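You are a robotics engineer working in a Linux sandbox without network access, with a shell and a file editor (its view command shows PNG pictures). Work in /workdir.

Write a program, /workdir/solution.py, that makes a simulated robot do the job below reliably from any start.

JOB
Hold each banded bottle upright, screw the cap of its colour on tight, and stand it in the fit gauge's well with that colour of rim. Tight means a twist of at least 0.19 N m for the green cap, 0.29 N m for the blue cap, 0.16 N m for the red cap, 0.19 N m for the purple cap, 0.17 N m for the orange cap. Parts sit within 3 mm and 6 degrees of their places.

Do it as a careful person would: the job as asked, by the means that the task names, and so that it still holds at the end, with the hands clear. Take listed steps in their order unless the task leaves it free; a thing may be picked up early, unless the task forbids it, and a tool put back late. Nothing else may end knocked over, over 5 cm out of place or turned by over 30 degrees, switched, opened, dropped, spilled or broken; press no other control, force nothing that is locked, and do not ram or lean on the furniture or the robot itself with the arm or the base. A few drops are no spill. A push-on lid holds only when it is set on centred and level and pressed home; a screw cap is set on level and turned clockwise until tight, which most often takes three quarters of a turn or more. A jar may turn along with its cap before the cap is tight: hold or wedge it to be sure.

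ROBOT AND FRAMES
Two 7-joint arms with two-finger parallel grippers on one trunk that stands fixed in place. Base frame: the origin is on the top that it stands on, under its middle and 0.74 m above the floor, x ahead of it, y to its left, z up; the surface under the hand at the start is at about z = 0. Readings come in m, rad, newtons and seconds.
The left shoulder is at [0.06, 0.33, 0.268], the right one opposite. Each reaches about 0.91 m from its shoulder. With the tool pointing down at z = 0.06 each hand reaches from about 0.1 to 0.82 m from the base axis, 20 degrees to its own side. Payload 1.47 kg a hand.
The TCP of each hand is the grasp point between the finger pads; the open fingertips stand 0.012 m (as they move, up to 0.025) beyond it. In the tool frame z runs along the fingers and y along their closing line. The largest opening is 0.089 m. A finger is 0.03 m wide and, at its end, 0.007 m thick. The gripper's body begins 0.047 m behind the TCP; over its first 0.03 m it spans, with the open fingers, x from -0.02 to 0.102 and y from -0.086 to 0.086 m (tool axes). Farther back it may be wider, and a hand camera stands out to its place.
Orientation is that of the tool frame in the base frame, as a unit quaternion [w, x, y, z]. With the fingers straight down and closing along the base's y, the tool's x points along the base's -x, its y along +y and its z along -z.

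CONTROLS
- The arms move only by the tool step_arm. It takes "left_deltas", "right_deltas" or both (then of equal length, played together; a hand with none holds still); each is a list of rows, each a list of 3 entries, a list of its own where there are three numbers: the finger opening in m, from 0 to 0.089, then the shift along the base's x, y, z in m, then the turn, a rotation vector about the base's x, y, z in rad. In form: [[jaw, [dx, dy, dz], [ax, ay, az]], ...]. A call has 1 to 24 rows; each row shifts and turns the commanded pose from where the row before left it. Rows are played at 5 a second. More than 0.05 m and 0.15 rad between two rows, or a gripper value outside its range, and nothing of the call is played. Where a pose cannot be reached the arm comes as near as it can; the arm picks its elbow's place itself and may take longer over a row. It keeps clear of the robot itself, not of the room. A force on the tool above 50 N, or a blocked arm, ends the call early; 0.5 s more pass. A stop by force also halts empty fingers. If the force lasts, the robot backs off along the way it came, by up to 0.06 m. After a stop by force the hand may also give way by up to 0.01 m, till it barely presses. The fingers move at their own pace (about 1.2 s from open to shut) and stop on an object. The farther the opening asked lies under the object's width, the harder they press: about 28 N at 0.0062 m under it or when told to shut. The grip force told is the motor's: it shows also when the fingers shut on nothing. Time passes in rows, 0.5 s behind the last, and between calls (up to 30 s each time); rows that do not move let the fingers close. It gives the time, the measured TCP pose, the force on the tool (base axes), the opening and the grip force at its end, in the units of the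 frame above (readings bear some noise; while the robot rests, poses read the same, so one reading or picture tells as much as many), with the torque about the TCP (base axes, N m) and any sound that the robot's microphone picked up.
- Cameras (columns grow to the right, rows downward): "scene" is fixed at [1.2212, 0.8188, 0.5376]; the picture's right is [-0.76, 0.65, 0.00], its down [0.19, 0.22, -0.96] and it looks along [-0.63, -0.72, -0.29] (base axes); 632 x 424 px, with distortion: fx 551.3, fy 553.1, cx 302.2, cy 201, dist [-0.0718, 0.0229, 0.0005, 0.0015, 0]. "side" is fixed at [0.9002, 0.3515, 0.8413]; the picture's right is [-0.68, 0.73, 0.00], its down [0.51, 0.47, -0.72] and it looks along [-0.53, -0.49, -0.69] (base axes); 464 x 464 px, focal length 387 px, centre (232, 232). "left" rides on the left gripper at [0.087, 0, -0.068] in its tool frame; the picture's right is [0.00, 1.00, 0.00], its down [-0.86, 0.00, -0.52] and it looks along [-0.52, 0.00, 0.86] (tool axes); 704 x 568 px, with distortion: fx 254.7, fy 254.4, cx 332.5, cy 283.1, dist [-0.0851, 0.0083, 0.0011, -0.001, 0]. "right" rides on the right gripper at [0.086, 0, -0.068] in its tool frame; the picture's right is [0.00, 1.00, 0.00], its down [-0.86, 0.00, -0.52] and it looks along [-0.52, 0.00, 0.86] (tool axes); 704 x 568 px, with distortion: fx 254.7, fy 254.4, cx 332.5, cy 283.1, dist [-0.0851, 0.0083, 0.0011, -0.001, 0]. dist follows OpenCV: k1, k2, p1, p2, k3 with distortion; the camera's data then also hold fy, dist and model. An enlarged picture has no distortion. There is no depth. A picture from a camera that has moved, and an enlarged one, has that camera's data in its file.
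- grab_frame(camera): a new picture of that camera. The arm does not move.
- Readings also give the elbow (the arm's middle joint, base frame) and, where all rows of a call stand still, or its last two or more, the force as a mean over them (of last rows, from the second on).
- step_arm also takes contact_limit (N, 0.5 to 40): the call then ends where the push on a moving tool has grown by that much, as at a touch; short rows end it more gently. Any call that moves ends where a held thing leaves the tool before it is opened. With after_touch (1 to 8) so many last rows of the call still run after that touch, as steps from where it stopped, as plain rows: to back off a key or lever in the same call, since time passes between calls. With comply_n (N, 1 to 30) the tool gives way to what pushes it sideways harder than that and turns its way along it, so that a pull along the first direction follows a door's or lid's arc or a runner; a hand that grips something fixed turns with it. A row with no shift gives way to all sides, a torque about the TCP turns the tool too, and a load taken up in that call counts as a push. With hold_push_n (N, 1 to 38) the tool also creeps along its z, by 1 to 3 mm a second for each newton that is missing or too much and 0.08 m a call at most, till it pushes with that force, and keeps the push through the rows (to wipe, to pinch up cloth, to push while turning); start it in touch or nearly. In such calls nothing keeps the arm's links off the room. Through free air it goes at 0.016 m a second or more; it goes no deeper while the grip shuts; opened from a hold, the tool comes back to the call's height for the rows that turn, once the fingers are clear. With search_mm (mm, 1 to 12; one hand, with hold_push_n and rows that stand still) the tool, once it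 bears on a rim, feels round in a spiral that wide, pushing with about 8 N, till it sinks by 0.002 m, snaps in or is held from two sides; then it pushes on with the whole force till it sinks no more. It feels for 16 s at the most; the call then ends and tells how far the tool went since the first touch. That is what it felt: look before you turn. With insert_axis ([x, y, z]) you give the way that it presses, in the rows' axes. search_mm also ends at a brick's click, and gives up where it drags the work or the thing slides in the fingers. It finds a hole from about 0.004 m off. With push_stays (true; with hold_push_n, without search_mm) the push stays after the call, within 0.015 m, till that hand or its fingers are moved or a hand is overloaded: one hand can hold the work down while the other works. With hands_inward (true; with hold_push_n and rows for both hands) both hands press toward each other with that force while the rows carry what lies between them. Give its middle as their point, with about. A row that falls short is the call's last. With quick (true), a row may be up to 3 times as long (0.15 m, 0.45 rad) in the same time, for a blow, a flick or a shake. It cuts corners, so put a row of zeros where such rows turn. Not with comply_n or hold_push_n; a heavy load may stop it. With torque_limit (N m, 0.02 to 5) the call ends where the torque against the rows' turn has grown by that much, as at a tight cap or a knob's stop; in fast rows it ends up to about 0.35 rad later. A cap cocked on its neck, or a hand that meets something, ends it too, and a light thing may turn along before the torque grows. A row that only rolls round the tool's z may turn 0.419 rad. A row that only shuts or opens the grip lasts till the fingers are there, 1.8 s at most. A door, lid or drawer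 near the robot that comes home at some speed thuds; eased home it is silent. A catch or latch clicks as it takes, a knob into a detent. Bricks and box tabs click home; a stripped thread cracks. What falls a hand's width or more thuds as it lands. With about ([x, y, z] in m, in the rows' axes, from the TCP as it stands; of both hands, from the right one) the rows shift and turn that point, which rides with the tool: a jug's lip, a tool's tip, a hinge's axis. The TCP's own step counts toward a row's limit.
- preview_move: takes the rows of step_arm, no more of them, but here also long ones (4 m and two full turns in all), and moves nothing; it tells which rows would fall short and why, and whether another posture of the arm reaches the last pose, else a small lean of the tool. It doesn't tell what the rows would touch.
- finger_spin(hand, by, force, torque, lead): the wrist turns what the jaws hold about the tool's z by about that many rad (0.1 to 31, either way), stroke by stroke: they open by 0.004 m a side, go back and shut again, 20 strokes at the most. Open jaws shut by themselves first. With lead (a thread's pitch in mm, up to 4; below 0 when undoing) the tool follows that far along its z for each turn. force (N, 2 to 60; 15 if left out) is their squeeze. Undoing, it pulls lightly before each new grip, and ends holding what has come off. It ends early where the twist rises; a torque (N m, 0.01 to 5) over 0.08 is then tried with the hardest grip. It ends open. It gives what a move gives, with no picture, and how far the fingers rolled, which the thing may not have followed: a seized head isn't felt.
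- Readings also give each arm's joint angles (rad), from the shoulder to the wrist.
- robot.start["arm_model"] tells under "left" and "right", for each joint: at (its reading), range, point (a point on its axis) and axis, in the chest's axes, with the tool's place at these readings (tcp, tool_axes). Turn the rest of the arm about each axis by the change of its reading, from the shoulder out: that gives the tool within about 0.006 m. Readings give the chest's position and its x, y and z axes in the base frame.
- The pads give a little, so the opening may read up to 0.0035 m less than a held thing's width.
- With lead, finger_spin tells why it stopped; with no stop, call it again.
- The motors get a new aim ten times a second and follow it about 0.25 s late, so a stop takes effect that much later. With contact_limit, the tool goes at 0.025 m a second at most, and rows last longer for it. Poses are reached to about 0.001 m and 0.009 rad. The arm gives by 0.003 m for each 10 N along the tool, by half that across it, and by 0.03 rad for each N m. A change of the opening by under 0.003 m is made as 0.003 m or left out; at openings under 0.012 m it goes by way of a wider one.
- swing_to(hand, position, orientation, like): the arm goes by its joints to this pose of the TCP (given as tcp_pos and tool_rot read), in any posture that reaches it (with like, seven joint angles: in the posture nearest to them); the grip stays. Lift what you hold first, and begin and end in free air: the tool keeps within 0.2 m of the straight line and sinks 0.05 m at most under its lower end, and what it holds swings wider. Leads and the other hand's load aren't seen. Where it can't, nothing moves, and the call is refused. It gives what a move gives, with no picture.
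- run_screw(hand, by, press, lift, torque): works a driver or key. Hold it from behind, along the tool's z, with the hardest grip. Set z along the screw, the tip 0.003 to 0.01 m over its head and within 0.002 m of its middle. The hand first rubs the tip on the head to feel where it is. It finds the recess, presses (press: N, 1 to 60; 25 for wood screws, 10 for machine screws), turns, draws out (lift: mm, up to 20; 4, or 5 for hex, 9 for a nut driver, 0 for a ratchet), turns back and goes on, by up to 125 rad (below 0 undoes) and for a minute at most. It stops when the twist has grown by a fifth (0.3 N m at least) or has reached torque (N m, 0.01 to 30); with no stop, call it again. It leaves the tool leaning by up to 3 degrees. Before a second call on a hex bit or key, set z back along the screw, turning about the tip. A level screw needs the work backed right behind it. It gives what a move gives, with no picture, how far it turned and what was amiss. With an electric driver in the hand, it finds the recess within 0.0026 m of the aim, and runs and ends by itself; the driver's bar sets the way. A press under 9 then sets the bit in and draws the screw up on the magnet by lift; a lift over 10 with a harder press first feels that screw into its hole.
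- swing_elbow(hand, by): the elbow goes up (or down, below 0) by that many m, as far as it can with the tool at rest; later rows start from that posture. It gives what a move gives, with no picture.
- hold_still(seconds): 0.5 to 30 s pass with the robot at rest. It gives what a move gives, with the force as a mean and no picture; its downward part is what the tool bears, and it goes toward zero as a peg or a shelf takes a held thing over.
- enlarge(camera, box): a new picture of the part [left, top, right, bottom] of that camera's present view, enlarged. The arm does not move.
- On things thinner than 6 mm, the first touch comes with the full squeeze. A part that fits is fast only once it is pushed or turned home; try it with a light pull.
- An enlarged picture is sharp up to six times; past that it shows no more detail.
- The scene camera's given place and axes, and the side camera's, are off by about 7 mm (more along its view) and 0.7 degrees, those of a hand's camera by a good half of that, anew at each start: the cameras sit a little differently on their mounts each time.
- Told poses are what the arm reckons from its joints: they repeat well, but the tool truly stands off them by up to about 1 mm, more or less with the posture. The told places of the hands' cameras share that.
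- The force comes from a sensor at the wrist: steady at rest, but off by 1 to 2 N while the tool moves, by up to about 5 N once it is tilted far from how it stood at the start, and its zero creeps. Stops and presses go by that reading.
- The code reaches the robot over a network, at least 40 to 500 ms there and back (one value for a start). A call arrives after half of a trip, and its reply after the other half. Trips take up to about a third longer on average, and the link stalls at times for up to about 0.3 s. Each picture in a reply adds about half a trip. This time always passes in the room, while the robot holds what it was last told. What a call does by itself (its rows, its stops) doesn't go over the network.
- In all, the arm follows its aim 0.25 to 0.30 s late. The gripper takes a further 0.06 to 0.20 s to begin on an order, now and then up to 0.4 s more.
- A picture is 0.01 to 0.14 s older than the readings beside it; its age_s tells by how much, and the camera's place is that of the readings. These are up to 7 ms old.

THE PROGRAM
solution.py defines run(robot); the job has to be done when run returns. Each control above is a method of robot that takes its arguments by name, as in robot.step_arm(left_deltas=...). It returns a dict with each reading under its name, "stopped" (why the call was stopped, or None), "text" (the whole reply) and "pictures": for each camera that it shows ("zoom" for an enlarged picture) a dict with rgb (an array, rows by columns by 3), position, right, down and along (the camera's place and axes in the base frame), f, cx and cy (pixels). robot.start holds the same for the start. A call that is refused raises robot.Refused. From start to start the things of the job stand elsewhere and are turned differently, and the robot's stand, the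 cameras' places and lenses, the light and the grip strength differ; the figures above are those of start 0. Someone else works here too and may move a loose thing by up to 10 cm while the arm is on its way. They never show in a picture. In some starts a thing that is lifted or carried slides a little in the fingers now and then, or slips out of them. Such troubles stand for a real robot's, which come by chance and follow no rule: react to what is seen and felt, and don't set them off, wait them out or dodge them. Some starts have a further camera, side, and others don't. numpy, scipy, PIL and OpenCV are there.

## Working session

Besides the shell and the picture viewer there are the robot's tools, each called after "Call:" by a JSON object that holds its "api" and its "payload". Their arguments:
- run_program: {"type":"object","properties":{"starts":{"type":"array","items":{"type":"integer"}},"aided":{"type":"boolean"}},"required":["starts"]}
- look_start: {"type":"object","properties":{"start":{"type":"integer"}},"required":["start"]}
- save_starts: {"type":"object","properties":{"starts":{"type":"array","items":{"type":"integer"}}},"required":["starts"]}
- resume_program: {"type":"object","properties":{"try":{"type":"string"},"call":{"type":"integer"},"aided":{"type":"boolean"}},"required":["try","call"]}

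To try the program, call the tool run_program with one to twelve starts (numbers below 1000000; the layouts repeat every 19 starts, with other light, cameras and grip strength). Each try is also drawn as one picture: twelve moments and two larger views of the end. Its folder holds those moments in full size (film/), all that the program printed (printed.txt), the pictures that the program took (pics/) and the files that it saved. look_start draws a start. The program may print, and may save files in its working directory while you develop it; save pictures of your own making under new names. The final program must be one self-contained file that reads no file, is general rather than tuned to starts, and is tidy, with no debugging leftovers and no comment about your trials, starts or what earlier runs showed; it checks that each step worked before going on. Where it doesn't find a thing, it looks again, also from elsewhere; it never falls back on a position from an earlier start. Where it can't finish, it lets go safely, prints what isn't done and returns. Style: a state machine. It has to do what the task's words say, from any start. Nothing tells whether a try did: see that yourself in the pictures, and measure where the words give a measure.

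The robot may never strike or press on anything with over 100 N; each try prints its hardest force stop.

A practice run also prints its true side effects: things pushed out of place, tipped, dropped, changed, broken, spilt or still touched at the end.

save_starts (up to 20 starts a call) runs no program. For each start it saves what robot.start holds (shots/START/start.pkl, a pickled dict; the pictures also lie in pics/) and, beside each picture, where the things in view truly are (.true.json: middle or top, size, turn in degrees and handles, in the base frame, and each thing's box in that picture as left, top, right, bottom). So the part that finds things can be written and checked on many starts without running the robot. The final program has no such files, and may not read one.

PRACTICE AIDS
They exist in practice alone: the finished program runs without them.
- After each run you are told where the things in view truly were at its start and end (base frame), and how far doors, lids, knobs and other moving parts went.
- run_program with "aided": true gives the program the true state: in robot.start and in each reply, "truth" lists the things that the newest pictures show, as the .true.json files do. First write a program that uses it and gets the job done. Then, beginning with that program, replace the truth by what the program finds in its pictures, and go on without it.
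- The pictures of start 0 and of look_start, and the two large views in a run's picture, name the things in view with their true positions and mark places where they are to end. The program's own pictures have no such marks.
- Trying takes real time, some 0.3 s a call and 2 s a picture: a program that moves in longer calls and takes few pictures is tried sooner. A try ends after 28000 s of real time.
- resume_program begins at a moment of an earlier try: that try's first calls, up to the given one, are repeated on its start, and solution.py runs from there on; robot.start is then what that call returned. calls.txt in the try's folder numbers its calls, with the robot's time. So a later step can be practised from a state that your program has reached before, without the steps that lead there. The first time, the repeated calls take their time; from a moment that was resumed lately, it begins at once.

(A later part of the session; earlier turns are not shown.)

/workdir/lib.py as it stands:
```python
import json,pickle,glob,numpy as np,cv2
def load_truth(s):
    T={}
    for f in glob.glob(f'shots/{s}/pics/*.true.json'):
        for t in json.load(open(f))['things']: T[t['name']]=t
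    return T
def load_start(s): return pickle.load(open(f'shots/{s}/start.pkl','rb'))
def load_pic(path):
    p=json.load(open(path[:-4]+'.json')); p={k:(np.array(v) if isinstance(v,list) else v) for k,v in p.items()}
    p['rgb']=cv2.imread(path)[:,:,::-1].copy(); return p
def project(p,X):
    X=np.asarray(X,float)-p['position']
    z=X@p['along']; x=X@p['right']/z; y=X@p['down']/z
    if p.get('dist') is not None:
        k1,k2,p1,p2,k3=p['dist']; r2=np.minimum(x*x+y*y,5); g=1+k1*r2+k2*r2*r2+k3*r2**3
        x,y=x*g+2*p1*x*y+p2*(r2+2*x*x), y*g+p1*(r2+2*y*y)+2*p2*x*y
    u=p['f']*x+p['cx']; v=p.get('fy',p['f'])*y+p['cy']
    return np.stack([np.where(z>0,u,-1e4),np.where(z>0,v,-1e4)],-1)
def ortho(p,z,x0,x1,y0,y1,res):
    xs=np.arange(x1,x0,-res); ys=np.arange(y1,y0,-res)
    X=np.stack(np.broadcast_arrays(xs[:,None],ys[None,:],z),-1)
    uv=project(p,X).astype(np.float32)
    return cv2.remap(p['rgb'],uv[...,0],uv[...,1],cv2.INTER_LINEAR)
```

```bash
cd /workdir && cat src/p3_vision.py
```

```text
def ramp(values, low, high):
    return np.clip((values - low) / (high - low), 0.0, 1.0)


def sample(image, pixels):
    """Image values at fractional pixels, which may come in any shape (..., 2)."""
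    flat = pixels.reshape(-1, 2).astype(np.float32)
    padded = np.resize(flat, (len(flat) // 1024 + 1, 1024, 2))
    values = cv2.remap(image, padded, None, cv2.INTER_LINEAR, borderMode=cv2.BORDER_CONSTANT)
    return values.reshape(-1, *image.shape[2:])[:len(flat)].reshape(*pixels.shape[:-1], *image.shape[2:])


def grid(middle, half, pitch):
    """Points on a level square round `middle`."""
    steps = np.arange(-round(half / pitch), round(half / pitch) + 1) * pitch
    return middle + np.stack(np.broadcast_arrays(steps[:, None], steps[None, :], 0.0), axis=-1)


class View:
    """A picture with its camera. `mount` is the shared estimate of the camera's shift and turn on the hand."""

    def __init__(self, picture, mount):
        self.rgb = picture["rgb"].astype(np.float32) / 255
        self.hsv = cv2.cvtColor(cv2.GaussianBlur(self.rgb, (0, 0), 0.7), cv2.COLOR_RGB2HSV)
        self.told_position = np.array(picture["position"], float)
        self.told_axes = np.array([picture["right"], picture["down"], picture["along"]], float).T
        self.focal = np.array([picture["f"], picture.get("fy", picture["f"])])
        self.centre = np.array([picture["cx"], picture["cy"]])
        self.dist = picture.get("dist", np.zeros(5))
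        self.mount, self.masks = mount, {}

    @property
    def position(self):
        return self.told_position + self.told_axes @ self.mount[:3]

    def project(self, points, mount=None):
        mount = self.mount if mount is None else mount
        local = ((points - self.told_position) @ self.told_axes - mount[:3]) @ rotation(mount[3:])
        depth = np.maximum(local[..., 2], 1e-6)
        x, y = np.clip(local[..., 0] / depth, -3, 3), np.clip(local[..., 1] / depth, -3, 3)
        k1, k2, p1, p2, k3 = self.dist
        r2 = np.minimum(x * x + y * y, 5.0)
        gain = 1 + k1 * r2 + k2 * r2 ** 2 + k3 * r2 ** 3
        return np.stack([x * gain + 2 * p1 * x * y + p2 * (r2 + 2 * x * x),
                         y * gain + 2 * p2 * x * y + p1 * (r2 + 2 * y * y)], axis=-1) * self.focal + self.centre

    def mask(self, colour):
        """How surely each pixel has that colour, from 0 to 1."""
        if colour not in self.masks:
            hue, saturation, value = cv2.split(self.hsv)
            kind = KINDS[colour]
            off = np.abs((hue - kind.hue + 180) % 360 - 180)
            self.masks[colour] = (ramp(off, kind.spread + 3, kind.spread - 3) * ramp(value, 0.05, 0.11)
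                                  * ramp(saturation, kind.pale - 0.06, kind.pale + 0.06)).astype(np.float32)
        return self.masks[colour]


def arc(radius, z, first=-180, last=180, count=24):
    """Points round an upright axis; angle 0 is towards the camera."""
    angles = np.radians(first + (last - first) * (np.arange(count) + 0.5) / count)
    return np.column_stack([radius * np.cos(angles), radius * np.sin(angles), np.full(count, z)])


def facing(view, feet, template):
    """A template set at each foot and turned to face the camera."""
    towards = view.position[:2] - feet[..., :2]
    angle = np.arctan2(towards[..., 1], towards[..., 0])[..., None]
    x, y, z = template.T
    turned = np.broadcast_arrays(np.cos(angle) * x - np.sin(angle) * y, np.sin(angle) * x + np.cos(angle) * y, z)
    return feet[..., None, :] + np.stack(turned, axis=-1)


class Shape:
    """A round coloured part: points that show its colour, points that do not, and its outline.

    All are given from its foot. An edge is (points on it, the same points a little further off the colour).
    """

    def __init__(self, colour, inside, outside, edges):
        self.colour, self.inside, self.outside = colour, np.vstack(inside), np.vstack(outside)
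        self.edge, self.beyond = (np.vstack(part) for part in zip(*edges))
        self.height = float(self.inside[:, 2].mean())

    def score(self, view, feet):
        """How well the part would explain the picture at each foot, up to 1."""
        mask = view.mask(self.colour)
        near = cv2.dilate(mask, np.ones((7, 7), np.uint8))
        likely = sample(near, view.project(facing(view, feet, self.inside[::len(self.inside) // 4]))).mean(-1) > 0.3
        scores = np.zeros(feet.shape[:-1])
        inside, outside = (sample(mask, view.project(facing(view, feet[likely], points))).mean(-1)
                           for points in (self.inside, self.outside))
        scores[likely] = inside - outside
        return scores

    def search(self, view, foot, half):
        """Best-scoring foot near the given one, and its score."""
        for span, pitch in ((half, 0.003), (0.004, 0.001)):
            feet = grid(foot, span, pitch)
            scores = cv2.GaussianBlur(self.score(view, feet), (0, 0), 0.002 / pitch * 0.6)
            foot = feet.reshape(-1, 3)[scores.argmax()]
        return foot, float(self.score(view, foot[None])[0])

    def fit(self, view, foot):
        """Moves the foot, level, till the outline lies on the picture's edges; also gives the share that does."""
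        steps, mask, share = np.arange(-3, 3.1, 0.5), view.mask(self.colour), 0.0
        for _ in range(4):
            points = facing(view, foot, self.edge)
            pixels = view.project(points)
            along = view.project(points + 0.001 * np.cross(UP, points - foot) / CAP_RADIUS) - pixels
            normals = along[:, ::-1] * [1, -1] / np.linalg.norm(along, axis=1)[:, None]
            normals *= np.sign((normals * (view.project(facing(view, foot, self.beyond)) - pixels)).sum(1))[:, None]
            across = pixels[:, None] + steps[None, :, None] * normals[:, None]
            coloured = sample(mask, across)
            change = np.linalg.norm(np.diff(sample(view.rgb, across), axis=1), axis=2)
            weights = change ** 3 + 1e-12
            offsets = weights @ (steps[:-1] + 0.25) / weights.sum(1)
            good = (coloured[:, :3].mean(1) - coloured[:, -2:].mean(1) > 0.4) & (change.sum(1) > 0.08)
            if good.sum() < 10:
                return foot, 0.0
            slopes = [((view.project(points + 0.001 * axis) - pixels) * normals).sum(1) for axis in np.eye(3)[:2]]
            design, offsets = np.column_stack([*slopes, np.ones(len(points))])[good], offsets[good]
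            solution = np.zeros(3)
            for _ in range(4):
                trust = 1 / (1 + ((offsets - design @ solution) / 0.6) ** 2)
                solution = np.linalg.solve(design.T * trust @ design + np.diag([0.05, 0.05, 4.0]), design.T * trust @ offsets)
            foot = foot + 0.001 * np.array([*solution[:2], 0.0])
            share = float((np.abs(offsets - design @ solution) < 0.9).sum() / len(points))
        return foot, share

    def locate(self, view, foot, half=0.012):
        """Its foot near the given one, or None if the picture does not show it clearly there."""
        foot, score = self.search(view, foot, half)
        if score < 0.4:
            return None
        foot, share = self.fit(view, foot)
        return foot if share > 0.45 else None


def cap_shape(colour):
    radius, top = CAP_RADIUS, CAP_HEIGHT
    return Shape(colour, [arc(radius - 0.004, top, count=16), arc(radius / 3, top, count=4)],
                 [arc(radius + 0.005, 0, -90, 90, 10), arc(radius + 0.005, top, 90, 270, 10)],
                 [(arc(radius, 0, -80, 80), arc(radius + 0.001, 0, -80, 80)),
                  (arc(radius, top, 90, 270), arc(radius + 0.001, top, 90, 270))])


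def rim_shape(colour):
    inner, top = KINDS[colour].radius + 0.0015, RIM_TOP - WELL_FLOOR
    outer, low = inner + RIM_WIDTH, top - 0.004
    return Shape(colour, [arc((inner + outer) / 2, top - 0.001)],
                 [arc(outer + 0.004, low, -90, 90, 8), arc(outer + 0.004, top, 90, 270, 8), arc(inner - 0.005, low, count=16)],
                 [(arc(outer, low, -80, 80), arc(outer + 0.001, low, -80, 80)),
                  (arc(outer, top, 90, 270), arc(outer + 0.001, top, 90, 270)),
                  (arc(inner, low, 90, 270), arc(inner - 0.001, low, 90, 270))])


def band_shape(colour):
    radius = KINDS[colour].radius
    low, high = KINDS[colour].band + np.array([-0.5, 0.5]) * BAND_WIDTH
    beside = [(0, side * (radius + 0.006), z) for side in (-1, 1) for z in np.linspace(low, high, 4)]
    return Shape(colour, [arc(radius, z, -80, 80, 9) for z in np.linspace(low + 0.004, high - 0.004, 4)],
                 [arc(radius, low - 0.007, -70, 70, 8), arc(radius, high + 0.007, -45, 45, 5), beside],
                 [(arc(radius, low, -85, 85, 36), arc(radius, low - 0.001, -85, 85, 36)),
                  (arc(radius, high, -55, 55, 16), arc(radius, high + 0.001, -55, 55, 16))])


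CAPS, RIMS, BANDS = ({colour: make(colour) for colour in KINDS} for make in (cap_shape, rim_shape, band_shape))
RING_COLOURS = [colour for colour in KINDS if colour != "blue"]   # the blue rim is lost against the blue plate
TABLE_GRID = grid(np.array([0.45, -0.2, 0.0]), 0.6, 0.004)


def evidence(shape, views, z):
    """Score of a shape all over the table: its best view, helped by its second best."""
    scores = np.sort([np.zeros(TABLE_GRID.shape[:2])] + [shape.score(view, TABLE_GRID + z * UP) for view in views], axis=0)
    return scores[-1] + 0.5 * np.maximum(scores[-2], 0)


def wells_at(middle, heading):
    return {colour: at_height(middle, WELL_FLOOR) + rotation(heading * UP) @ [*kind.well, 0] for colour, kind in KINDS.items()}


def gauge_pose(wells):
    """Middle and heading of the gauge whose wells best fit the given ones (two or more)."""
    model = np.array([complex(*KINDS[colour].well) for colour in wells])
    seen = np.array([complex(*well[:2]) for well in wells.values()])
    heading = np.angle(((seen - seen.mean()) * np.conj(model - model.mean())).sum())
    middle = seen.mean() - np.exp(1j * heading) * model.mean()
    return np.array([middle.real, middle.imag, 0.0]), float(heading)


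def outside_box(points, middle, heading, half):
    """Level distance from points to a rectangle."""
    local = np.abs(((points - middle) @ rotation(heading * UP))[..., :2]) - half
    return np.linalg.norm(np.maximum(local, 0), axis=-1)


def find_gauge(views):
    """The wells' rough places from the pattern of their rims, or None."""
    maps = {colour: cv2.dilate(evidence(RIMS[colour], views, WELL_FLOOR), np.ones((3, 3))) for colour in RING_COLOURS}
    best, wells = 1.2, None
    for heading in np.radians(np.arange(0, 360, 3)):
        offsets = wells_at(np.zeros(3), heading)
        total = sum(np.roll(maps[colour], -np.round(offsets[colour][:2] / 0.004).astype(int), (0, 1)) for colour in maps)
        if total.max() > best:
            best, wells = total.max(), wells_at(TABLE_GRID.reshape(-1, 3)[total.argmax()], heading)
    return wells


def find_loose(shape, views, z, allowed):
    """The rough foot of a cap or a bottle on the allowed part of the table, or None."""
    scores = evidence(shape, views, z) * allowed
    return TABLE_GRID.reshape(-1, 3)[scores.argmax()] + z * UP if scores.max() > 0.5 else None


def span_to(points):
    """Level distance from each place on the table to the nearest of the points."""
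    return np.min([np.linalg.norm((TABLE_GRID - point)[..., :2], axis=-1) for point in points], axis=0)


def bare_room(views, wells):
    """How far each place is from anything that is not bare wood. The median of the views takes out glare."""
    warmth = []
    for view in views:
        pixels, (rows, columns, _) = view.project(TABLE_GRID), view.rgb.shape
        red, _, blue = np.moveaxis(sample(view.rgb, pixels), -1, 0)
        shown = (pixels > 2).all(-1) & (pixels < [columns - 3, 0.55 * rows]).all(-1)
        shown &= np.linalg.norm(TABLE_GRID - view.position, axis=-1) < 0.55
        warmth.append(np.ma.array((red - blue) / (red + blue + 0.02), mask=~shown))
    warmth = np.ma.median(np.ma.stack(warmth), axis=0).filled(-1).astype(np.float32)
    off_gauge = outside_box(TABLE_GRID, *gauge_pose(wells), GAUGE_HALF)
    wood = np.percentile(warmth[(off_gauge > 0.01) & (off_gauge < 0.05) & (warmth > -1)], 60)
    bare = (np.abs(cv2.medianBlur(warmth, 3) - wood - 0.03) < 0.1) & (off_gauge > 0)
    return cv2.distanceTransform(bare.astype(np.uint8), cv2.DIST_L2, 5) * 0.004 - 0.002


def calibrate(views, marks):
    """Finds how the camera sits on the hand from marks (shape, foot) seen in many views; returns their feet."""
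    mount, feet = views[0].mount, np.array([foot for _, foot in marks])
    lifts = np.array([shape.height * UP for shape, _ in marks])
    for half in (0.024, 0.006):
        sightings = []
        for view in views:
            found = {i: shape.locate(view, feet[i], half) for i, (shape, _) in enumerate(marks)
                     if norm(feet[i] - view.position) < 0.5}
            seen = [i for i in found if found[i] is not None]
            if seen:
                sightings.append((view, seen, view.project(np.array([found[i] for i in seen]) + lifts[seen])))
        if sum(len(seen) for _, seen, _ in sightings) < 3 * len(marks):
            raise Trouble("too few marks were seen to calibrate the camera")

        def misfit(values):
            points = feet + lifts + np.pad(values[6:].reshape(-1, 2), ((0, 0), (0, 1)))
            errors = [(view.project(points[seen], values[:6]) - pixels).ravel() for view, seen, pixels in sightings]
            return np.concatenate([*errors, values[:3] / 0.02, values[3:6] / 0.025, values[6:] / 0.2])

        result = least_squares(misfit, np.r_[mount, np.zeros(2 * len(marks))], loss="soft_l1", f_scale=0.4, x_scale=0.001)
        mount[:] = result.x[:6]
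        feet[:, :2] += result.x[6:].reshape(-1, 2)
    return feet
```

```bash
cd /workdir && cat src/p4_plan.py
```

```text
class World:
    """Where things are believed to be."""

    def __init__(self):
        self.bottles = {}   # colour: middle of the foot
        self.caps = {}      # colour: middle of the underside, for caps that lie loose
        self.wells = {}     # colour: middle of the floor
        self.room = None    # for each place on the table, the radius of bare wood round it

    def floor(self, point):
        """Height of what a cap at that place lies on: the table or its tray."""
        return 0.0 if self.room.flat[span_to([point]).argmin()] > 0.01 else TRAY_FLOOR

    def off_gauge(self):
        return outside_box(TABLE_GRID, *gauge_pose(self.wells), GAUGE_HALF)

    def posts(self, without=None):
        """Everything that stands on the table, as upright cylinders (x, y, radius, top)."""
        posts = [(*well[:2], KINDS[colour].radius + 0.011, RIM_TOP) for colour, well in self.wells.items()]
        posts += [(*cap[:2], CAP_RADIUS, cap[2] + CAP_HEIGHT) for cap in self.caps.values()]
        for colour, foot in self.bottles.items():
            if colour != without:
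                posts += bottle_posts(colour, foot)
        return np.array(posts).reshape(-1, 4)


def bottle_posts(colour, foot):
    top = foot[2] + KINDS[colour].height
    return [(*foot[:2], KINDS[colour].radius, top - SHOULDER_DEPTH + 0.008), (*foot[:2], CAP_RADIUS, top + 0.005)]


def bottle_balls(colour, foot):
    kind = KINDS[colour]
    rim = [(*(foot + heading_vector(a) * (kind.radius - 0.008) + 0.008 * UP), 0.009) for a in np.arange(6) * np.pi / 3]
    return np.array(rim + [(*(foot + z * UP), kind.radius) for z in np.arange(0.03, kind.height - 0.04, 0.02)])


def carried(balls, position, axes):
    """Balls as they ride with a tool that is now at this pose."""
    return np.column_stack([(balls[:, :3] - position) @ axes, balls[:, 3]])


def neck_grip(mouth, heading, tilt):
    """Pose that puts the pads on a bottle's neck, above its ring."""
    rise = 0.023 * np.cos(tilt) + 0.015 * np.sin(tilt) - 0.017
    return mouth + rise * UP - 0.01 * np.sin(tilt) * heading_vector(heading), tool_axes(heading, tilt)


def body_grip(stand, heading):
    """Pose that puts the pads round the body of a bottle on the stand, from the side."""
    axes = tool_axes(heading, np.radians(87))
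    return at_height(stand, 0.066) - 0.009 * axes[:, 2], axes


class Planner:
    """Finds postures and ways that keep clear of the things, the room and the other arm."""

    MARGIN = 0.012
    VISE_TURN = 2.6     # the left arm's first joint: its shoulder housing then points away from the work
    VISE_BACK = 0.09    # how far the left hand waits from the stand

    def __init__(self, world, left, right):
        self.world, self.left, self.right = world, left, right

    def obstacles(self, arm):
        other = self.left if arm is self.right else self.right
        return np.vstack([MAST, other.chain.bulk(other.joints, other.gap)])

    def clearance(self, arm, joints, posts, balls, opening=None, load=None):
        bulk = arm.chain.bulk(joints, arm.gap if opening is None else opening)[6:]
        if load is not None:
            bulk = np.vstack([bulk, placed(load, *arm.chain.forward(joints)[:2])])
        behind = BACK_LIMIT - (bulk[:, :3] @ BACKWARD + bulk[:, 3]).max()
        return min(gap_to_posts(bulk, posts), gap_between(bulk, balls), behind)

    def way_clearance(self, arm, first, last, posts, balls, load=None):
        count = 3 + int(np.abs(last - first)[:6].max() / 0.04 + abs(last[6] - first[6]) / 0.25)
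        return min(self.clearance(arm, joints, posts, balls, load=load) for joints in np.linspace(first, last, count))

    def posture(self, position, axes):
        """Right arm's joints for a pose: upright, or with the elbow to the side where it would stick out behind."""
        chain, bearing = self.right.chain, self.right.bearing(position)
        roll = np.clip(wrap(bearing - heading_of(axes[:, 0] + axes[:, 2])), -2.9, 2.9)
        for swivel in (0.0, -0.5, -0.9, -1.3, -1.7):
            joints = chain.inverse(position, axes, [bearing - swivel, -0.1, swivel, 1.5, 0, 1.2, roll], pinned=2)
            if joints is None and swivel == 0:
                return None
            if joints is not None:
                links = chain.links(joints)
                if (links[:, :3] @ BACKWARD + links[:, 3]).max() < BACK_LIMIT - 0.035:
                    return joints
        return None

    def best_pose(self, poses, opening, rise=0.0, without=None):
        """Of (position, axes, cost), the clearest pose that the right hand can also go up from by `rise`."""
        posts, balls, best, best_score = self.world.posts(without), self.obstacles(self.right), None, -1.0
        for position, axes, cost in sorted(poses, key=lambda pose: pose[2]):
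            if 0.025 - cost <= best_score:
                break
            postures = [self.posture(position + height * UP, axes) for height in (rise, rise / 2, 0.0)]
            if all(joints is not None for joints in postures):
                gap = min(self.clearance(self.right, joints, posts, balls, opening) for joints in postures)
                if gap > 0 and min(gap, 0.025) - cost > best_score:
                    best, best_score = (position, axes), min(gap, 0.025) - cost
        if best is None:
            raise Trouble(f"no room for the hand at {poses[0][0].round(2)}")
        return best

    def upright_poses(self, position, prefer=None):
        """Fingers-down poses at a point, all round; those near the preferred heading cost least."""
        bearing = self.right.bearing(position)
        headings = bearing + np.radians(np.arange(-150, 151, 15))
        prefer = bearing if prefer is None else prefer
        return [(position, tool_axes(heading), 0.002 * abs(wrap(heading - prefer))) for heading in headings]

    def neck_poses(self, mouth):
        """Poses that take a bottle by its neck; the more upright, the less they cost."""
        bearing = self.right.bearing(mouth)
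        return [(*neck_grip(mouth, bearing + askew, tilt), 0.01 * tilt + 0.001 * abs(askew))
                for tilt in np.radians([0, 15, 30, 40, 50, 58])
                for askew in ((0, 0.3, -0.3) if tilt else (0, 0.8, -0.8, 1.57, -1.57))]

    def view_poses(self, colour, foot, tried):
        """Poses that show a bottle's band aslant; those behind another bottle or near a tried one cost most."""
        band = foot + KINDS[colour].band * UP
        posts, poses = self.world.posts(without=colour), []
        for sight in np.radians(np.arange(0, 360, 20)):
            camera = at_height(band - 0.2 * heading_vector(sight), 0.295)
            line = np.array([(*(band + (camera - band) * t), 0.03) for t in np.linspace(0.1, 0.7, 7)])
            hidden = max(0.0, -gap_to_posts(line, posts)) + 0.05 * any(norm(camera - place) < 0.12 for place in tried)
            for axes in (tool_axes(sight + np.pi), tool_axes(sight, 0.95)):
                position = camera - axes @ CAMERA_IN_TOOL
                askew = abs(wrap(heading_of(axes[:, 0] + axes[:, 2]) - self.right.bearing(position)))
                if askew < (2.6 if axes[2, 2] < -0.9 else 0.9):
                    poses.append((position, axes, hidden + 0.002 * askew))
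        return poses

    def travel(self, position, axes, load=None, without=None):
        """Takes the right hand to a pose: straight up as far as needed, across, and straight down."""
        arm, posts, balls = self.right, self.world.posts(without), self.obstacles(self.right)
        here = arm.position
        low = max(here[2], position[2])
        for height in [*np.arange(low, 0.40, 0.02), max(low, 0.40)]:
            first = arm.chain.inverse(at_height(here, height), arm.axes, arm.joints)
            last = self.posture(at_height(position, height), axes)
            if first is None or last is None:
                continue
            middle = (first + last) / 2
            ways = [[first, last], [first, middle - [0, 0.25, 0, 0, 0, -0.25, 0], last],
                    [first, middle + [0, 0.1, 0, -0.35, 0, -0.45, 0], last]]
            for way in ways if height > 0.33 else ways[:1]:
                if all(self.way_clearance(arm, a, b, posts, balls, load) > self.MARGIN for a, b in zip(way, way[1:])):
                    if height - here[2] > 0.002:
                        arm.glide(at_height(here, height), within=0.006)
                    for joints in way[1:]:
                        arm.swing(joints)
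                    arm.glide(position, axes)
                    return
        raise Trouble(f"no clear way to {position.round(3)}")

    def choose_stand(self):
        """The roomiest bare place, between the caps and the gauge, where both hands can work."""
        world, wells = self.world, list(self.world.wells.values())
        caps, along = list(world.caps.values()), TABLE_GRID @ SIDEWAYS
        ends = [np.mean(things, axis=0) @ SIDEWAYS for things in (caps, wells)]
        margin = np.min([world.room - 0.029, span_to(wells) - 0.095, span_to(caps) - 0.085,
                         span_to(world.bottles.values()) - 0.15, -TABLE_GRID @ BACKWARD - 0.23,
                         0.63 - span_to([self.right.chain.shoulder]), 0.64 - span_to([self.left.chain.shoulder]),
                         along - ends[0], ends[1] - along + 0.035], axis=0)
        if margin.max() < -0.005:
            raise Trouble("there is no bare place to cap the bottles on")
        return TABLE_GRID.reshape(-1, 3)[margin.argmax()]

    def vise_posture(self, position, axes):
        seed = [self.VISE_TURN, -1.0, -2.5, 1.7, 0.6, 1.6, -2.4]
        return self.left.chain.inverse(position, axes, seed, pinned=0)

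    def vise_heading(self, stand):
        """The clearest way for the left hand to come at the stand."""
        posts, best, best_gap = self.world.posts(), None, 0.0
        for heading in np.radians([-135, -125, -145, -115, -155, -105, -165, -95]):
            position, axes = body_grip(stand, heading)
            postures = [self.vise_posture(position - back * axes[:, 2], axes) for back in (0, self.VISE_BACK)]
            if all(joints is not None and joints[3] > 0.75 for joints in postures):
                gap = min(0.04, *(self.clearance(self.left, joints, posts, MAST, WIDE) for joints in postures))
                if gap > best_gap + 0.001:
                    best, best_gap = heading, gap
        if best is None:
            raise Trouble("the left hand has no room at the stand")
        return best
```

```bash
cd /workdir && cat src/p5_job.py; cat src/dev_log.py
```

```text
class State(Enum):
    SURVEY = auto()
    CHOOSE = auto()
    FIND_BOTTLE = auto()
    TAKE_BOTTLE = auto()
    STAND_BOTTLE = auto()
    HOLD_BOTTLE = auto()
    FEEL_NECK = auto()
    FIND_CAP = auto()
    TAKE_CAP = auto()
    SET_CAP = auto()
    SCREW = auto()
    TIGHTEN = auto()
    STOW = auto()
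    INSPECT = auto()
    RECOVER = auto()
    LET_GO = auto()
    END = auto()


class Job:
    """The state machine: each state is the method of its name, which returns the next state or raises Trouble."""

    PATIENCE = 10       # troubles allowed for one bottle
    LOOKOUTS = (        # bearing and reach from the right shoulder, height, heading, tilt
        (45, 0.43, 0.33, 45, 0.15), (5, 0.45, 0.32, -25, 1.0), (-35, 0.45, 0.32, -5, 1.0),
        (15, 0.45, 0.33, 15, 0.4), (-20, 0.55, 0.33, -20, 0.5), (70, 0.42, 0.33, 70, 0.5), (-60, 0.4, 0.33, -60, 0.6))
    CAP_GRIP = 0.027    # the TCP over the underside of a cap that is picked up
    STIFFNESS = 1400.0  # N for each m that the hand is off a held bottle's neck
    DRAG = 0.04         # twist that the thread's friction takes, N m

    def __init__(self, robot):
        self.link, self.world = Link(robot), World()
        self.left, self.right = Arm(self.link, "left"), Arm(self.link, "right")
        self.plan = Planner(self.world, self.left, self.right)
        self.mounts = {"left": np.zeros(6), "right": np.zeros(6)}
        self.stand = self.vise_heading = None
        self.colour = None      # of the bottle in work
        self.mouth = None       # of that bottle, as felt on the stand
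        self.turned = 0.0       # how far its cap has been screwed on
        self.load = None        # what the right hand carries, as balls in tool axes
        self.errand = None      # the state that puts this load down
        self.twists, self.stowed, self.troubles = {}, set(), 0

    def run(self):
        state = State.SURVEY
        while state is not State.END:
            try:
                state = getattr(self, state.name.lower())()
            except Trouble as trouble:
                print(f"{state.name} ({self.colour or 'all'}): {trouble}")
                self.troubles += 1
                state = State.RECOVER if self.troubles < self.PATIENCE else State.LET_GO
        for colour in KINDS:
            if colour in self.stowed:
                print(f"{colour}: tightened to {self.twists[colour]:.2f} N m and standing in its well")
            else:
                print(f"NOT DONE: the {colour} bottle is {'not in its well' if colour in self.twists else 'not capped'}")

    # Looking

    def look(self, camera="right"):
        return View(self.link.call("grab_frame", camera=camera)["pictures"][camera], self.mounts[camera])

    def look_from(self, position, axes):
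        self.plan.travel(position, axes, self.load)
        return self.look()

    def look_round(self, first=0.0):
        """Yields a picture from each lookout that can be reached, those near a given bearing first."""
        for bearing, reach, height, heading, tilt in sorted(self.LOOKOUTS, key=lambda at: abs(np.radians(at[0]) - first)):
            position = at_height(self.right.chain.shoulder, height) + reach * heading_vector(np.radians(bearing))
            try:
                yield self.look_from(position, tool_axes(np.radians(heading), tilt))
            except Trouble as trouble:
                print(f"a lookout is left out: {trouble}")

    def look_down(self, point, askew):
        return self.look_from(*self.plan.best_pose(self.plan.upright_poses(point, self.right.bearing(point) + askew), WIDE))

    def track(self, view):
        """Brings the places of the loose things up to date, as far as the picture shows them."""
        for things, shapes in ((self.world.bottles, BANDS), (self.world.caps, CAPS)):
            for colour, foot in things.items():
                if colour not in self.stowed and norm(foot - view.position) < 0.42:
                    seen = shapes[colour].locate(view, foot)
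                    things[colour] = foot if seen is None else seen

    def hunt(self, shape, last, closer_look):
        """Looks all round for a loose thing, first near where it was last, and confirms it from close by."""
        allowed = self.world.off_gauge() > 0.012
        for reach in (0.14, 2.0):
            for view in self.look_round(self.right.bearing(last)):
                guess = find_loose(shape, [view], TRAY_FLOOR / 2, allowed & (span_to([last]) < reach))
                if guess is not None:
                    foot = closer_look(guess)
                    if foot is not None:
                        return foot
                    allowed &= span_to([guess]) > 0.02
        raise Trouble("it is nowhere to be seen")

    def sight_bottle(self, foot):
        self.world.bottles[self.colour], tried = foot, []
        for _ in range(2):
            view = self.look_from(*self.plan.best_pose(self.plan.view_poses(self.colour, foot, tried), NARROW))
            self.track(view)
            seen = BANDS[self.colour].locate(view, at_height(foot, TRAY_FLOOR / 2), 0.025)
            if seen is not None:
                return seen
            tried.append(view.position)
        return None

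    def sight_cap(self, foot):
        self.world.caps.pop(self.colour, None)
        foot = at_height(foot, self.world.floor(foot))
        position, axes = self.cap_pose(foot)
        view = self.look_from(position + 0.06 * UP, axes)
        return CAPS[self.colour].locate(view, foot, 0.02)

    def cap_pose(self, foot):
        prefer = heading_of(self.right.axes[:, 0]) if norm(foot - self.right.position) < 0.12 else None
        return self.plan.best_pose(self.plan.upright_poses(foot + self.CAP_GRIP * UP, prefer), NARROW, rise=0.17)

    def shows_stowed(self, view, colour):
        cap = self.world.wells[colour] + (KINDS[colour].height - CAP_SEAT) * UP
        seen = CAPS[colour].locate(view, cap)
        return seen is not None and norm(seen - cap) < 0.005

    # States

    def survey(self):
        """Finds the gauge, the caps and the bottles, calibrates the right camera and places the vise."""
        left, world = self.left, self.world
        if left.joints[0] < 1.5:
            left.glide(at_height(left.position, max(0.3, left.position[2])))
            left.swing(np.array([-0.4, 0.2, 0, 1.5, 0, 1.3, -2.4]))
            left.swing(np.array([2.4, -0.25, -2.65, 1.45, 0, 1.2, -2.4]), stride=4)
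        views = []
        for bearing, reach, height, heading, tilt in self.LOOKOUTS:
            position = at_height(self.right.chain.shoulder, height) + reach * heading_vector(np.radians(bearing))
            views.append(self.look_from(position, tool_axes(np.radians(heading), tilt)))
            if len(views) >= 3 and self.find_all(views):
                break
        else:
            raise Trouble("the gauge, a cap or a bottle is nowhere to be seen")
        over_gauge = at_height(gauge_pose(world.wells)[0], 0.23)
        over_caps = at_height(np.mean(list(world.caps.values()), axis=0), 0.15)
        views += [self.look_down(over_gauge, askew) for askew in (-2.3, -0.8, 0.8, 2.3)]
        views += [self.look_down(over_caps, askew) for askew in (0.6, -2.0)]
        feet = calibrate(views, [(RIMS[colour], world.wells[colour]) for colour in RING_COLOURS]
                         + [(CAPS[colour], world.caps[colour]) for colour in KINDS])
        world.wells = wells_at(*gauge_pose(dict(zip(RING_COLOURS, feet))))
        world.caps = dict(zip(KINDS, feet[len(RING_COLOURS):]))
        world.room = bare_room(views, world.wells)
        for colour, foot in world.bottles.items():
            better = find_loose(BANDS[colour], views, foot[2], world.off_gauge() > 0.012)
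            world.bottles[colour] = foot if better is None else better
        stand = self.plan.choose_stand()
        self.vise_heading = self.plan.vise_heading(stand)
        self.look_from(at_height(over_gauge, 0.3), tool_axes(self.right.bearing(over_gauge)))
        position, axes = body_grip(stand, self.vise_heading)
        back = position - self.plan.VISE_BACK * axes[:, 2]
        left.set_jaws(WIDE)
        for height in (0.15, 0.06):
            left.swing(self.plan.vise_posture(back + height * UP, axes))
        left.glide(back, axes)
        self.stand = stand
        return State.CHOOSE

    def find_all(self, views):
        wells = find_gauge(views)
        if wells is None:
            return False
        allowed = outside_box(TABLE_GRID, *gauge_pose(wells), GAUGE_HALF) > 0.012
        caps = {colour: find_loose(CAPS[colour], views, TRAY_FLOOR, allowed) for colour in KINDS}
        bottles = {colour: find_loose(BANDS[colour], views, TRAY_FLOOR / 2, allowed) for colour in KINDS}
        if any(foot is None for foot in (*caps.values(), *bottles.values())):
            return False
        self.world.wells, self.world.caps, self.world.bottles = wells, caps, bottles
        return True

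    def choose(self):
        """The bottle nearest to the right shoulder is next: it is in the way of the others."""
        waiting = [colour for colour in KINDS if colour not in self.stowed]
        if not waiting:
            return State.INSPECT
        self.colour = min(waiting, key=lambda colour: norm(self.world.bottles[colour] - self.right.chain.shoulder))
        self.troubles = 0
        return State.FIND_BOTTLE

    def find_bottle(self):
        self.right.set_jaws(NARROW)
        last = self.world.bottles[self.colour]
        foot = self.sight_bottle(last)
        self.world.bottles[self.colour] = self.hunt(BANDS[self.colour], last, self.sight_bottle) if foot is None else foot
        return State.TAKE_BOTTLE

    def take_bottle(self):
        right, foot = self.right, self.world.bottles[self.colour]
        mouth = foot + KINDS[self.colour].height * UP
        position, axes = self.plan.best_pose(self.plan.neck_poses(mouth), NARROW, rise=0.2, without=self.colour)
        self.plan.travel(position + 0.06 * UP, axes)
        right.glide(position + 0.035 * UP, axes, within=0.0015)
        if right.lower(right.position[2] - position[2], 4):
            raise Trouble("the hand met something over the neck")
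        right.set_jaws(0)
        if not (right.grips(NECK_RADIUS) or right.grips(CAP_RADIUS)):
            raise Trouble(f"the jaws did not find the neck (gap {right.gap:.4f})")
        self.load, self.errand = carried(bottle_balls(self.colour, foot), position, axes), State.STAND_BOTTLE
        return State.STAND_BOTTLE

    def stand_bottle(self):
        right, mouth = self.right, self.stand + KINDS[self.colour].height * UP
        tilt, bearing = np.arccos(min(1.0, -right.axes[2, 2])), right.bearing(mouth)
        poses = [(*neck_grip(mouth, bearing + askew, tilt), 0.002 * abs(askew)) for askew in (0, -0.4, 0.4, -0.8, 0.8)]
        position, axes = self.plan.best_pose(poses, NARROW, rise=0.2, without=self.colour)
        right.rise(0.02)
        self.plan.travel(position + 0.02 * UP, axes, self.load, without=self.colour)
        self.world.bottles[self.colour] = self.stand
        self.check_load()
        if not right.lower(0.03, 3):
            raise Trouble("the bottle did not touch the table")
        self.release()
        return State.HOLD_BOTTLE

    def hold_bottle(self):
        if BANDS[self.colour].search(self.look("left"), self.stand, 0.015)[1] < 0.45:
            raise Trouble("the bottle does not stand where it was put")
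        self.left.glide(*body_grip(self.stand, self.vise_heading), pace=0.02)
        self.left.set_jaws(0)
        if not self.left.grips(KINDS[self.colour].radius):
            raise Trouble(f"the left jaws did not find the bottle (gap {self.left.gap:.4f})")
        return State.FEEL_NECK

    def feel_neck(self):
        """Pinches the neck from two sides, to learn where it is and whether its cap is on."""
        right, self.mouth = self.right, self.stand + KINDS[self.colour].height * UP
        for heading in (self.vise_heading + np.pi, self.vise_heading + np.pi / 2):
            self.plan.travel(self.mouth + 0.04 * UP, tool_axes(heading))
            if right.lower(0.033, 4):
                raise Trouble("the hand met something over the neck")
            for _ in range(3):
                right.glide(self.mouth + 0.007 * UP, tool_axes(heading), within=0.001)
                off, capped = self.pinch(), right.grips(CAP_RADIUS)
                if not (capped or right.grips(NECK_RADIUS)):
                    raise Trouble(f"the neck is not where it should be (gap {right.gap:.4f})")
                right.set_jaws(NARROW)
                if off < 0.0015:
                    break
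        if capped:
            return State.SCREW
        right.rise(0.035)
        return State.FIND_CAP

    def find_cap(self):
        last = self.world.caps[self.colour]
        try:
            foot = self.sight_cap(last)
            last = self.hunt(CAPS[self.colour], last, self.sight_cap) if foot is None else foot
        finally:
            self.world.caps[self.colour] = last
        return State.TAKE_CAP

    def take_cap(self):
        right, foot = self.right, self.world.caps[self.colour]
        position, axes = foot + self.CAP_GRIP * UP, tool_axes(heading_of(right.axes[:, 0]))
        right.glide(position + 0.025 * UP, axes, within=0.001)
        if right.lower(right.position[2] - position[2], 4):
            if right.position[2] > position[2] + 0.006:
                raise Trouble("the hand met something over the cap")
            right.step(0.0015 * UP)
        right.set_jaws(0)
        if not right.grips(CAP_RADIUS):
            raise Trouble(f"the jaws did not find the cap (gap {right.gap:.4f})")
        self.load, self.errand = np.array([[0, 0, right.position[2] - foot[2] - CAP_HEIGHT / 2, CAP_RADIUS]]), State.SET_CAP
        return State.SET_CAP

    def set_cap(self):
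        right = self.right
        on_rim = self.mouth + (self.load[0, 2] + CAP_HEIGHT / 2) * UP
        right.rise(0.02)
        self.plan.travel(on_rim + 0.02 * UP, tool_axes(right.bearing(on_rim) + 2.75), self.load)
        self.world.caps[self.colour] = self.stand
        self.check_load()
        right.glide(on_rim + 0.01 * UP, within=0.001)
        if not right.lower(0.032, 4):
            raise Trouble("the cap did not touch the bottle")
        if on_rim[2] - right.position[2] < 0.006:
            self.check_load()
            right.wiggle_in(5)
        if on_rim[2] - right.position[2] < 0.006:
            raise Trouble("the cap does not go over the neck")
        right.set_jaws(NARROW)
        self.load, self.turned = None, 0.0
        return State.SCREW

    def screw(self):
        """Turns the cap clockwise, stroke by stroke, till it bears."""
        right = self.right
        for _ in range(3):
            self.regrip(-2.75)
            first = right.joints[6]
            stopped = right.step(turn=(first - 2.75) * UP, turn_pace=0.15, hold_push_n=4, torque_limit=0.07)
            self.turned += right.joints[6] - first
            if stopped and "torque" not in stopped:
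                raise Trouble(f"the right arm {stopped}")
            if stopped:
                return State.TIGHTEN
        raise Trouble("the cap turns but does not bear")

    def tighten(self):
        """Turns on in small steps till the twist is well over what is asked."""
        right, tight = self.right, KINDS[self.colour].tight
        zero, held = self.regrip(-0.4), 0.0
        for count in range(24):
            right.step(turn=-0.05 * UP)
            twist = right.twist - zero
            if twist > tight:
                right.step()
                held = max(held, (twist + right.twist - zero) / 2)
            if held > 1.25 * tight + self.DRAG:
                break
            if count == 8 and twist < 0.1:
                return State.SCREW
        if held < tight + self.DRAG:
            raise Trouble(f"the twist does not rise over {held:.2f} N m")
        self.twists[self.colour] = held
        self.open_vise()
        foot = self.mouth - KINDS[self.colour].height * UP
        self.load, self.errand = carried(bottle_balls(self.colour, foot), right.position, right.axes), State.STOW
        self.world.caps.pop(self.colour, None)
        return State.STOW

    def stow(self):
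        right, colour, hang = self.right, self.colour, self.load[:6, :3].mean(0) + [0, 0, 0.008]
        well = self.world.wells[colour]
        position, axes = self.plan.best_pose(self.plan.upright_poses(well + hang[2] * UP), NARROW, rise=0.18, without=colour)
        right.rise(0.02)
        self.plan.travel(position + 0.065 * UP, axes, self.load, without=colour)
        self.world.bottles[colour] = well
        self.check_load()
        self.look()
        for _ in range(2):
            right.glide(well + 0.05 * UP - right.axes @ hang, axes, within=0.001)
        if not right.lower(0.058, 5):
            raise Trouble("the bottle did not touch the well's floor")
        if right.position[2] - position[2] > 0.012:
            self.check_load()
            right.wiggle_in(6)
        if right.position[2] - position[2] > 0.012:
            raise Trouble("the bottle does not go into its well")
        self.release()
        if not self.shows_stowed(self.look(), colour):
            raise Trouble("the bottle is not seen in its well")
        self.stowed.add(colour)
        return State.CHOOSE

    def inspect(self):
        over_gauge = at_height(gauge_pose(self.world.wells)[0], 0.3)
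        unseen = set(KINDS)
        for askew in (0.0, 1.5, -1.5):
            view = self.look_down(over_gauge, askew)
            unseen = {colour for colour in unseen if not self.shows_stowed(view, colour)}
            if not unseen:
                return State.END
        self.stowed -= unseen
        return State.END

    def recover(self):
        """Goes on from what the hands are found to hold."""
        right = self.right
        if self.stand is None:
            return State.SURVEY
        if self.load is not None and right.holds():
            return self.errand
        self.release()
        if self.left.grips(KINDS[self.colour].radius):
            return State.FEEL_NECK
        self.open_vise()
        return State.FIND_BOTTLE

    def let_go(self):
        """Puts down what is held and clears both hands."""
        steps = [self.release, self.open_vise] if self.stand is not None else []
        if self.load is not None and self.right.holds():
            steps.insert(0, lambda: self.right.lower(self.right.position[2] - 0.02, 3))
        for step in steps:
            try:
                step()
            except Trouble as trouble:
                print(f"while letting go: {trouble}")
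        return State.END

    # Hands

    def pinch(self):
        """Shuts the right jaws on the held bottle's top. The push on the wrist tells how far they were off its axis."""
        right = self.right
        place, force, across = right.position, right.force, right.axes[:, 1] * [1, 1, 0]
        right.set_jaws(0)
        off = np.clip((right.force - force) @ across / self.STIFFNESS, -0.004, 0.004)
        self.mouth = self.mouth + across * ((place - self.mouth) @ across + off)
        return abs(off)

    def regrip(self, roll):
        """Takes the cap anew, on the neck's axis, with the wrist at that angle; returns the twist's zero."""
        right = self.right
        right.set_jaws(0.051)
        right.glide(self.mouth + 0.012 * UP)
        right.step(turn=(right.joints[6] - roll) * UP, turn_pace=0.4)
        axes = tool_axes(heading_of(right.axes[:, 0]))
        right.glide(self.mouth + 0.012 * UP, axes, within=0.001)
        zero = right.twist
        if self.pinch() > 0.001:
            right.glide(self.mouth + 0.012 * UP, axes)
        if not right.grips(CAP_RADIUS):
            raise Trouble(f"the cap is not on the neck (gap {right.gap:.4f})")
        return zero

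    def check_load(self):
        if not self.right.holds():
            raise Trouble("what the hand carried is gone")

    def release(self):
        self.load = None
        self.right.set_jaws(max(NARROW, min(WIDE, self.right.gap + 0.008)) if self.right.holds() else NARROW)
        self.right.rise(0.05)

    def open_vise(self):
        position, axes = body_grip(self.stand, self.vise_heading)
        self.left.set_jaws(WIDE)
        self.left.glide(position - self.plan.VISE_BACK * axes[:, 2], axes)


def run(robot):
    Job(robot).run()


# ---- development logging (not part of the final program)
np.set_printoptions(precision=4,suppress=True,linewidth=220)
TRUTH={}; LOG=open('log.txt','w'); N=[0]
def log(*a): print(*a,file=LOG,flush=True)
_call=Link.call
def _logged(self,control,**a):
    r=_call(self,control,**a); N[0]+=1
    for t in r.get('truth',[]) or []: TRUTH[t['name']]=t
    R=self.readings; h='left' if 'left_deltas' in a or a.get('hand')=='left' else 'right'
    ex=[l[:160] for l in r['text'].split('\n') if l and not l.startswith(('left_','right_','chest','time','right joints','left joints','stopped'))]
    if control in('grab_frame','enlarge'): log(f'  {N[0]} pic',a['camera'])
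    else: log(f"  {N[0]} [{R['time']:.0f}] {control[:5]} {h[0]}",*(np.array(R[h+k]) for k in('_tcp_pos','_wrist_force')),'Tz',R[h+'_wrist_torque'][2],'gap',R[h+'_finger_gap'],'j7 %.2f'%R[h+'_joint angles'][6],{k:v for k,v in a.items() if k not in('left_deltas','right_deltas','hand','position','orientation','like')} or '',(r.get('stopped') or '')[:110],ex or '')
    return r
Link.call=_logged
def _wrap(name):
    f=getattr(Job,name)
    def g(self):
        log(f'== {name} {self.colour}')
        try: return f(self)
        except Trouble as t:
            log('!! TROUBLE',t); print(f'   at call {N[0]}')
            for cam in('scene','right','left'): self.link.call('grab_frame',camera=cam)
            for n in(f'{self.colour} cap',f'{self.colour} banded bottle'): log('!!  ',TRUTH.get(n))
            raise
        finally:
            c=self.colour
            if c and name in('find_bottle','find_cap','feel_neck'):
                n=c+(' cap' if name=='find_cap' else ' banded bottle'); b={'find_cap':self.world.caps.get(c),'find_bottle':self.world.bottles.get(c),'feel_neck':self.mouth}[name]
                log('   belief',b,'truth',TRUTH.get(n,{}).get('centre'))
            if name=='survey': log('   stand',self.stand,self.vise_heading,self.mounts['right'],self.world.bottles,self.world.caps,self.world.wells)
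    setattr(Job,name,g)
for _s in State:
    if _s is not State.END: _wrap(_s.name.lower())
```

View /workdir/start0/pics/000_side.png

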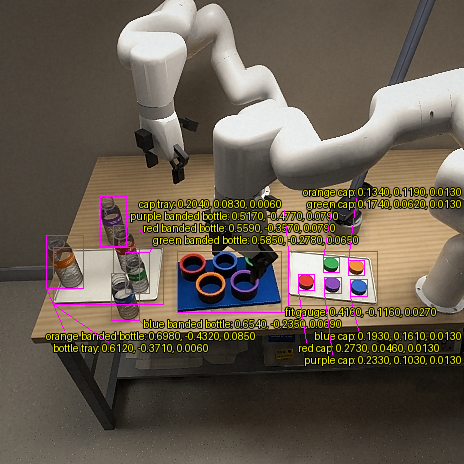

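```bash
cd /workdir && cat o4.py o5.py; cat lg.sh; ls; ls runs; nproc; cat mont.py
```

```text
import re,sys,glob,types
for p in('p1_geom','p2_arm','p3_vision','p4_plan'): exec(open(f'src/{p}.py').read())
from lib import *
np.set_printoptions(precision=3,suppress=True,linewidth=220)
def tfoot(T,n): t=T[n]; return np.array([*t['centre'][:2],t['foot_top_z'][0]])
def setup(lay):
    st=load_start(lay); T=load_truth(lay)
    robot=types.SimpleNamespace(start=dict(st)); link=Link(robot); L,R=Arm(link,'left'),Arm(link,'right'); w=World(); plan=Planner(w,L,R)
    g=T['fit gauge']; w.wells=wells_at(np.array(g['centre']),np.radians(g['yaw']))
    for c in KINDS:
        if c+' cap' in T: w.caps[c]=tfoot(T,c+' cap')
        if c+' banded bottle' in T: w.bottles[c]=tfoot(T,c+' banded bottle')
    link.readings['right_finger_gap']=.054
    return link,L,R,w,plan,T
if __name__=='__main__':
    for s,fs in((41,['060_right','101_right']),(43,['063_right','104_right'])):
        for f in sorted(glob.glob(f'runs/013_start{s}/pics/*.png'))[12:20]:
            if 'scene' in f: continue
            W=find_gauge([View(load_pic(f),np.zeros(6))]); print(s,f[-13:],None if W is None else gauge_pose(W)[0])
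    link,L,R,w,plan,T=setup(9); stand=np.array([.33,.088,0]); p,ax=body_grip(stand,-2.356); q=plan.vise_posture(p,ax); link.readings['left_joint angles']=q; link.readings['left_finger_gap']=.05
    balls=plan.obstacles(R); P=w.caps['blue']+.027*UP; az=R.bearing(P)
    for j7 in(-2.6,-1.57,0,.8,1.57,2,2.6):
        o=[]
        for dz in(0,.019,.06,.12):
            j=plan.posture(P+dz*UP,tool_axes(az-j7)); B=R.chain.bulk(j,.054)[6:]; D=np.linalg.norm(B[:,None,:3]-balls[None,:,:3],axis=2)-B[:,None,3]-balls[None,:,3]
            i,k=np.unravel_index(D.argmin(),D.shape); o.append(f'{D.min():.3f} ({i},{k-len(MAST)})')
        print(j7,*o)
    link,L,R,w,plan,T=setup(11); P=w.wells['red']+.162*UP
    for dz in(0,.05,.09,.13,.18):
        print(dz,plan.posture(P+dz*UP,tool_axes(R.bearing(P))))
    print(R.chain.limits.T)
exec(open('o4.py').read().split("if __name__")[0])
link,L,R,w,plan,T=setup(11); ch=R.chain
def back(j): l=ch.links(j); return (l[:,:3]@BACKWARD+l[:,3]).max()
for b in(-10,10,30,50,70):
  for r in(.14,.17,.2,.23,.26,.3):
    o=[]
    for z in(.15,.2,.27,.37):
        P=at_height(ch.shoulder,z)+r*heading_vector(np.radians(b)); res=[]
        for sw in(0,-.5,.5,-.9,.9,-1.3,1.3,-1.7,1.7):
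            j=ch.inverse(P,tool_axes(np.radians(b)),[np.radians(b)-sw,-.1,sw,1.5,0,1.2,0],pinned=2)
            res.append(np.inf if j is None else back(j))
        k=int(np.argmin(res)); o.append(f'{res[0]:.3f}/{res[k]:.3f}@{k}')
    print(b,r,*o)
#!/bin/bash
# lg.sh dir first last : compact log between call numbers
awk -v a=$2 -v b=$3 '{ if ($1 ~ /^[0-9]+$/) n=$1; if (n>=a && n<=b) print }' runs/$1/log.txt | sed "s/stopped in row/STOP/; s/(right hand): //; s/the force on the tool changed.*/touch/; s/  */ /g; s/'//g" | cut -c1-${4:-170}
base.py
build.sh
ds.py
e1.py
e2.py
e3.py
e4.py
lg.sh
lib.py
mont.py
mounts.pkl
o1.py
o2.py
o3.py
o4.py
o5.py
pics
runs
shots
solution.py
src
start0
survey.py
t1.py
t2.py
t3.py
t4.py
t5.py
t6.py
t7.py
t8.py
t9.py
topmap.py
v
v1.py
v2.py
v3.py
v4.py
v5.py
v6.py
002_start0
003_start1
004_start1
005_start1
006_start14
006_start15
006_start17
006_start18
006_start2
006_start3
006_start6
006_start8
008_start10
009_start10
010_start10
011_start100
011_start1001
011_start19
011_start20
011_start23
011_start26
011_start28
011_start31
011_start32
011_start33
011_start35
011_start36
012_start0
012_start10
013_start39
013_start40
013_start41
013_start42
013_start43
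013_start44
013_start45
013_start46
013_start47
013_start49
013_start50
013_start51
014_start47
2
import cv2,sys,numpy as np
def mont(files,out,cols,scale=1.0):
    ims=[cv2.imread(f) for f in files]
    h=max(i.shape[0] for i in ims); w=max(i.shape[1] for i in ims)
    rows=(len(ims)+cols-1)//cols
    M=np.zeros((rows*h,cols*w,3),np.uint8)
    for k,i in enumerate(ims):
        M[k//cols*h:k//cols*h+i.shape[0],k%cols*w:k%cols*w+i.shape[1]]=i
    if scale!=1: M=cv2.resize(M,None,fx=scale,fy=scale,interpolation=cv2.INTER_AREA if scale<1 else cv2.INTER_CUBIC)
    cv2.imwrite(out,M)
if __name__=='__main__':
    mont(sys.argv[4:],sys.argv[1],int(sys.argv[2]),float(sys.argv[3]))
```

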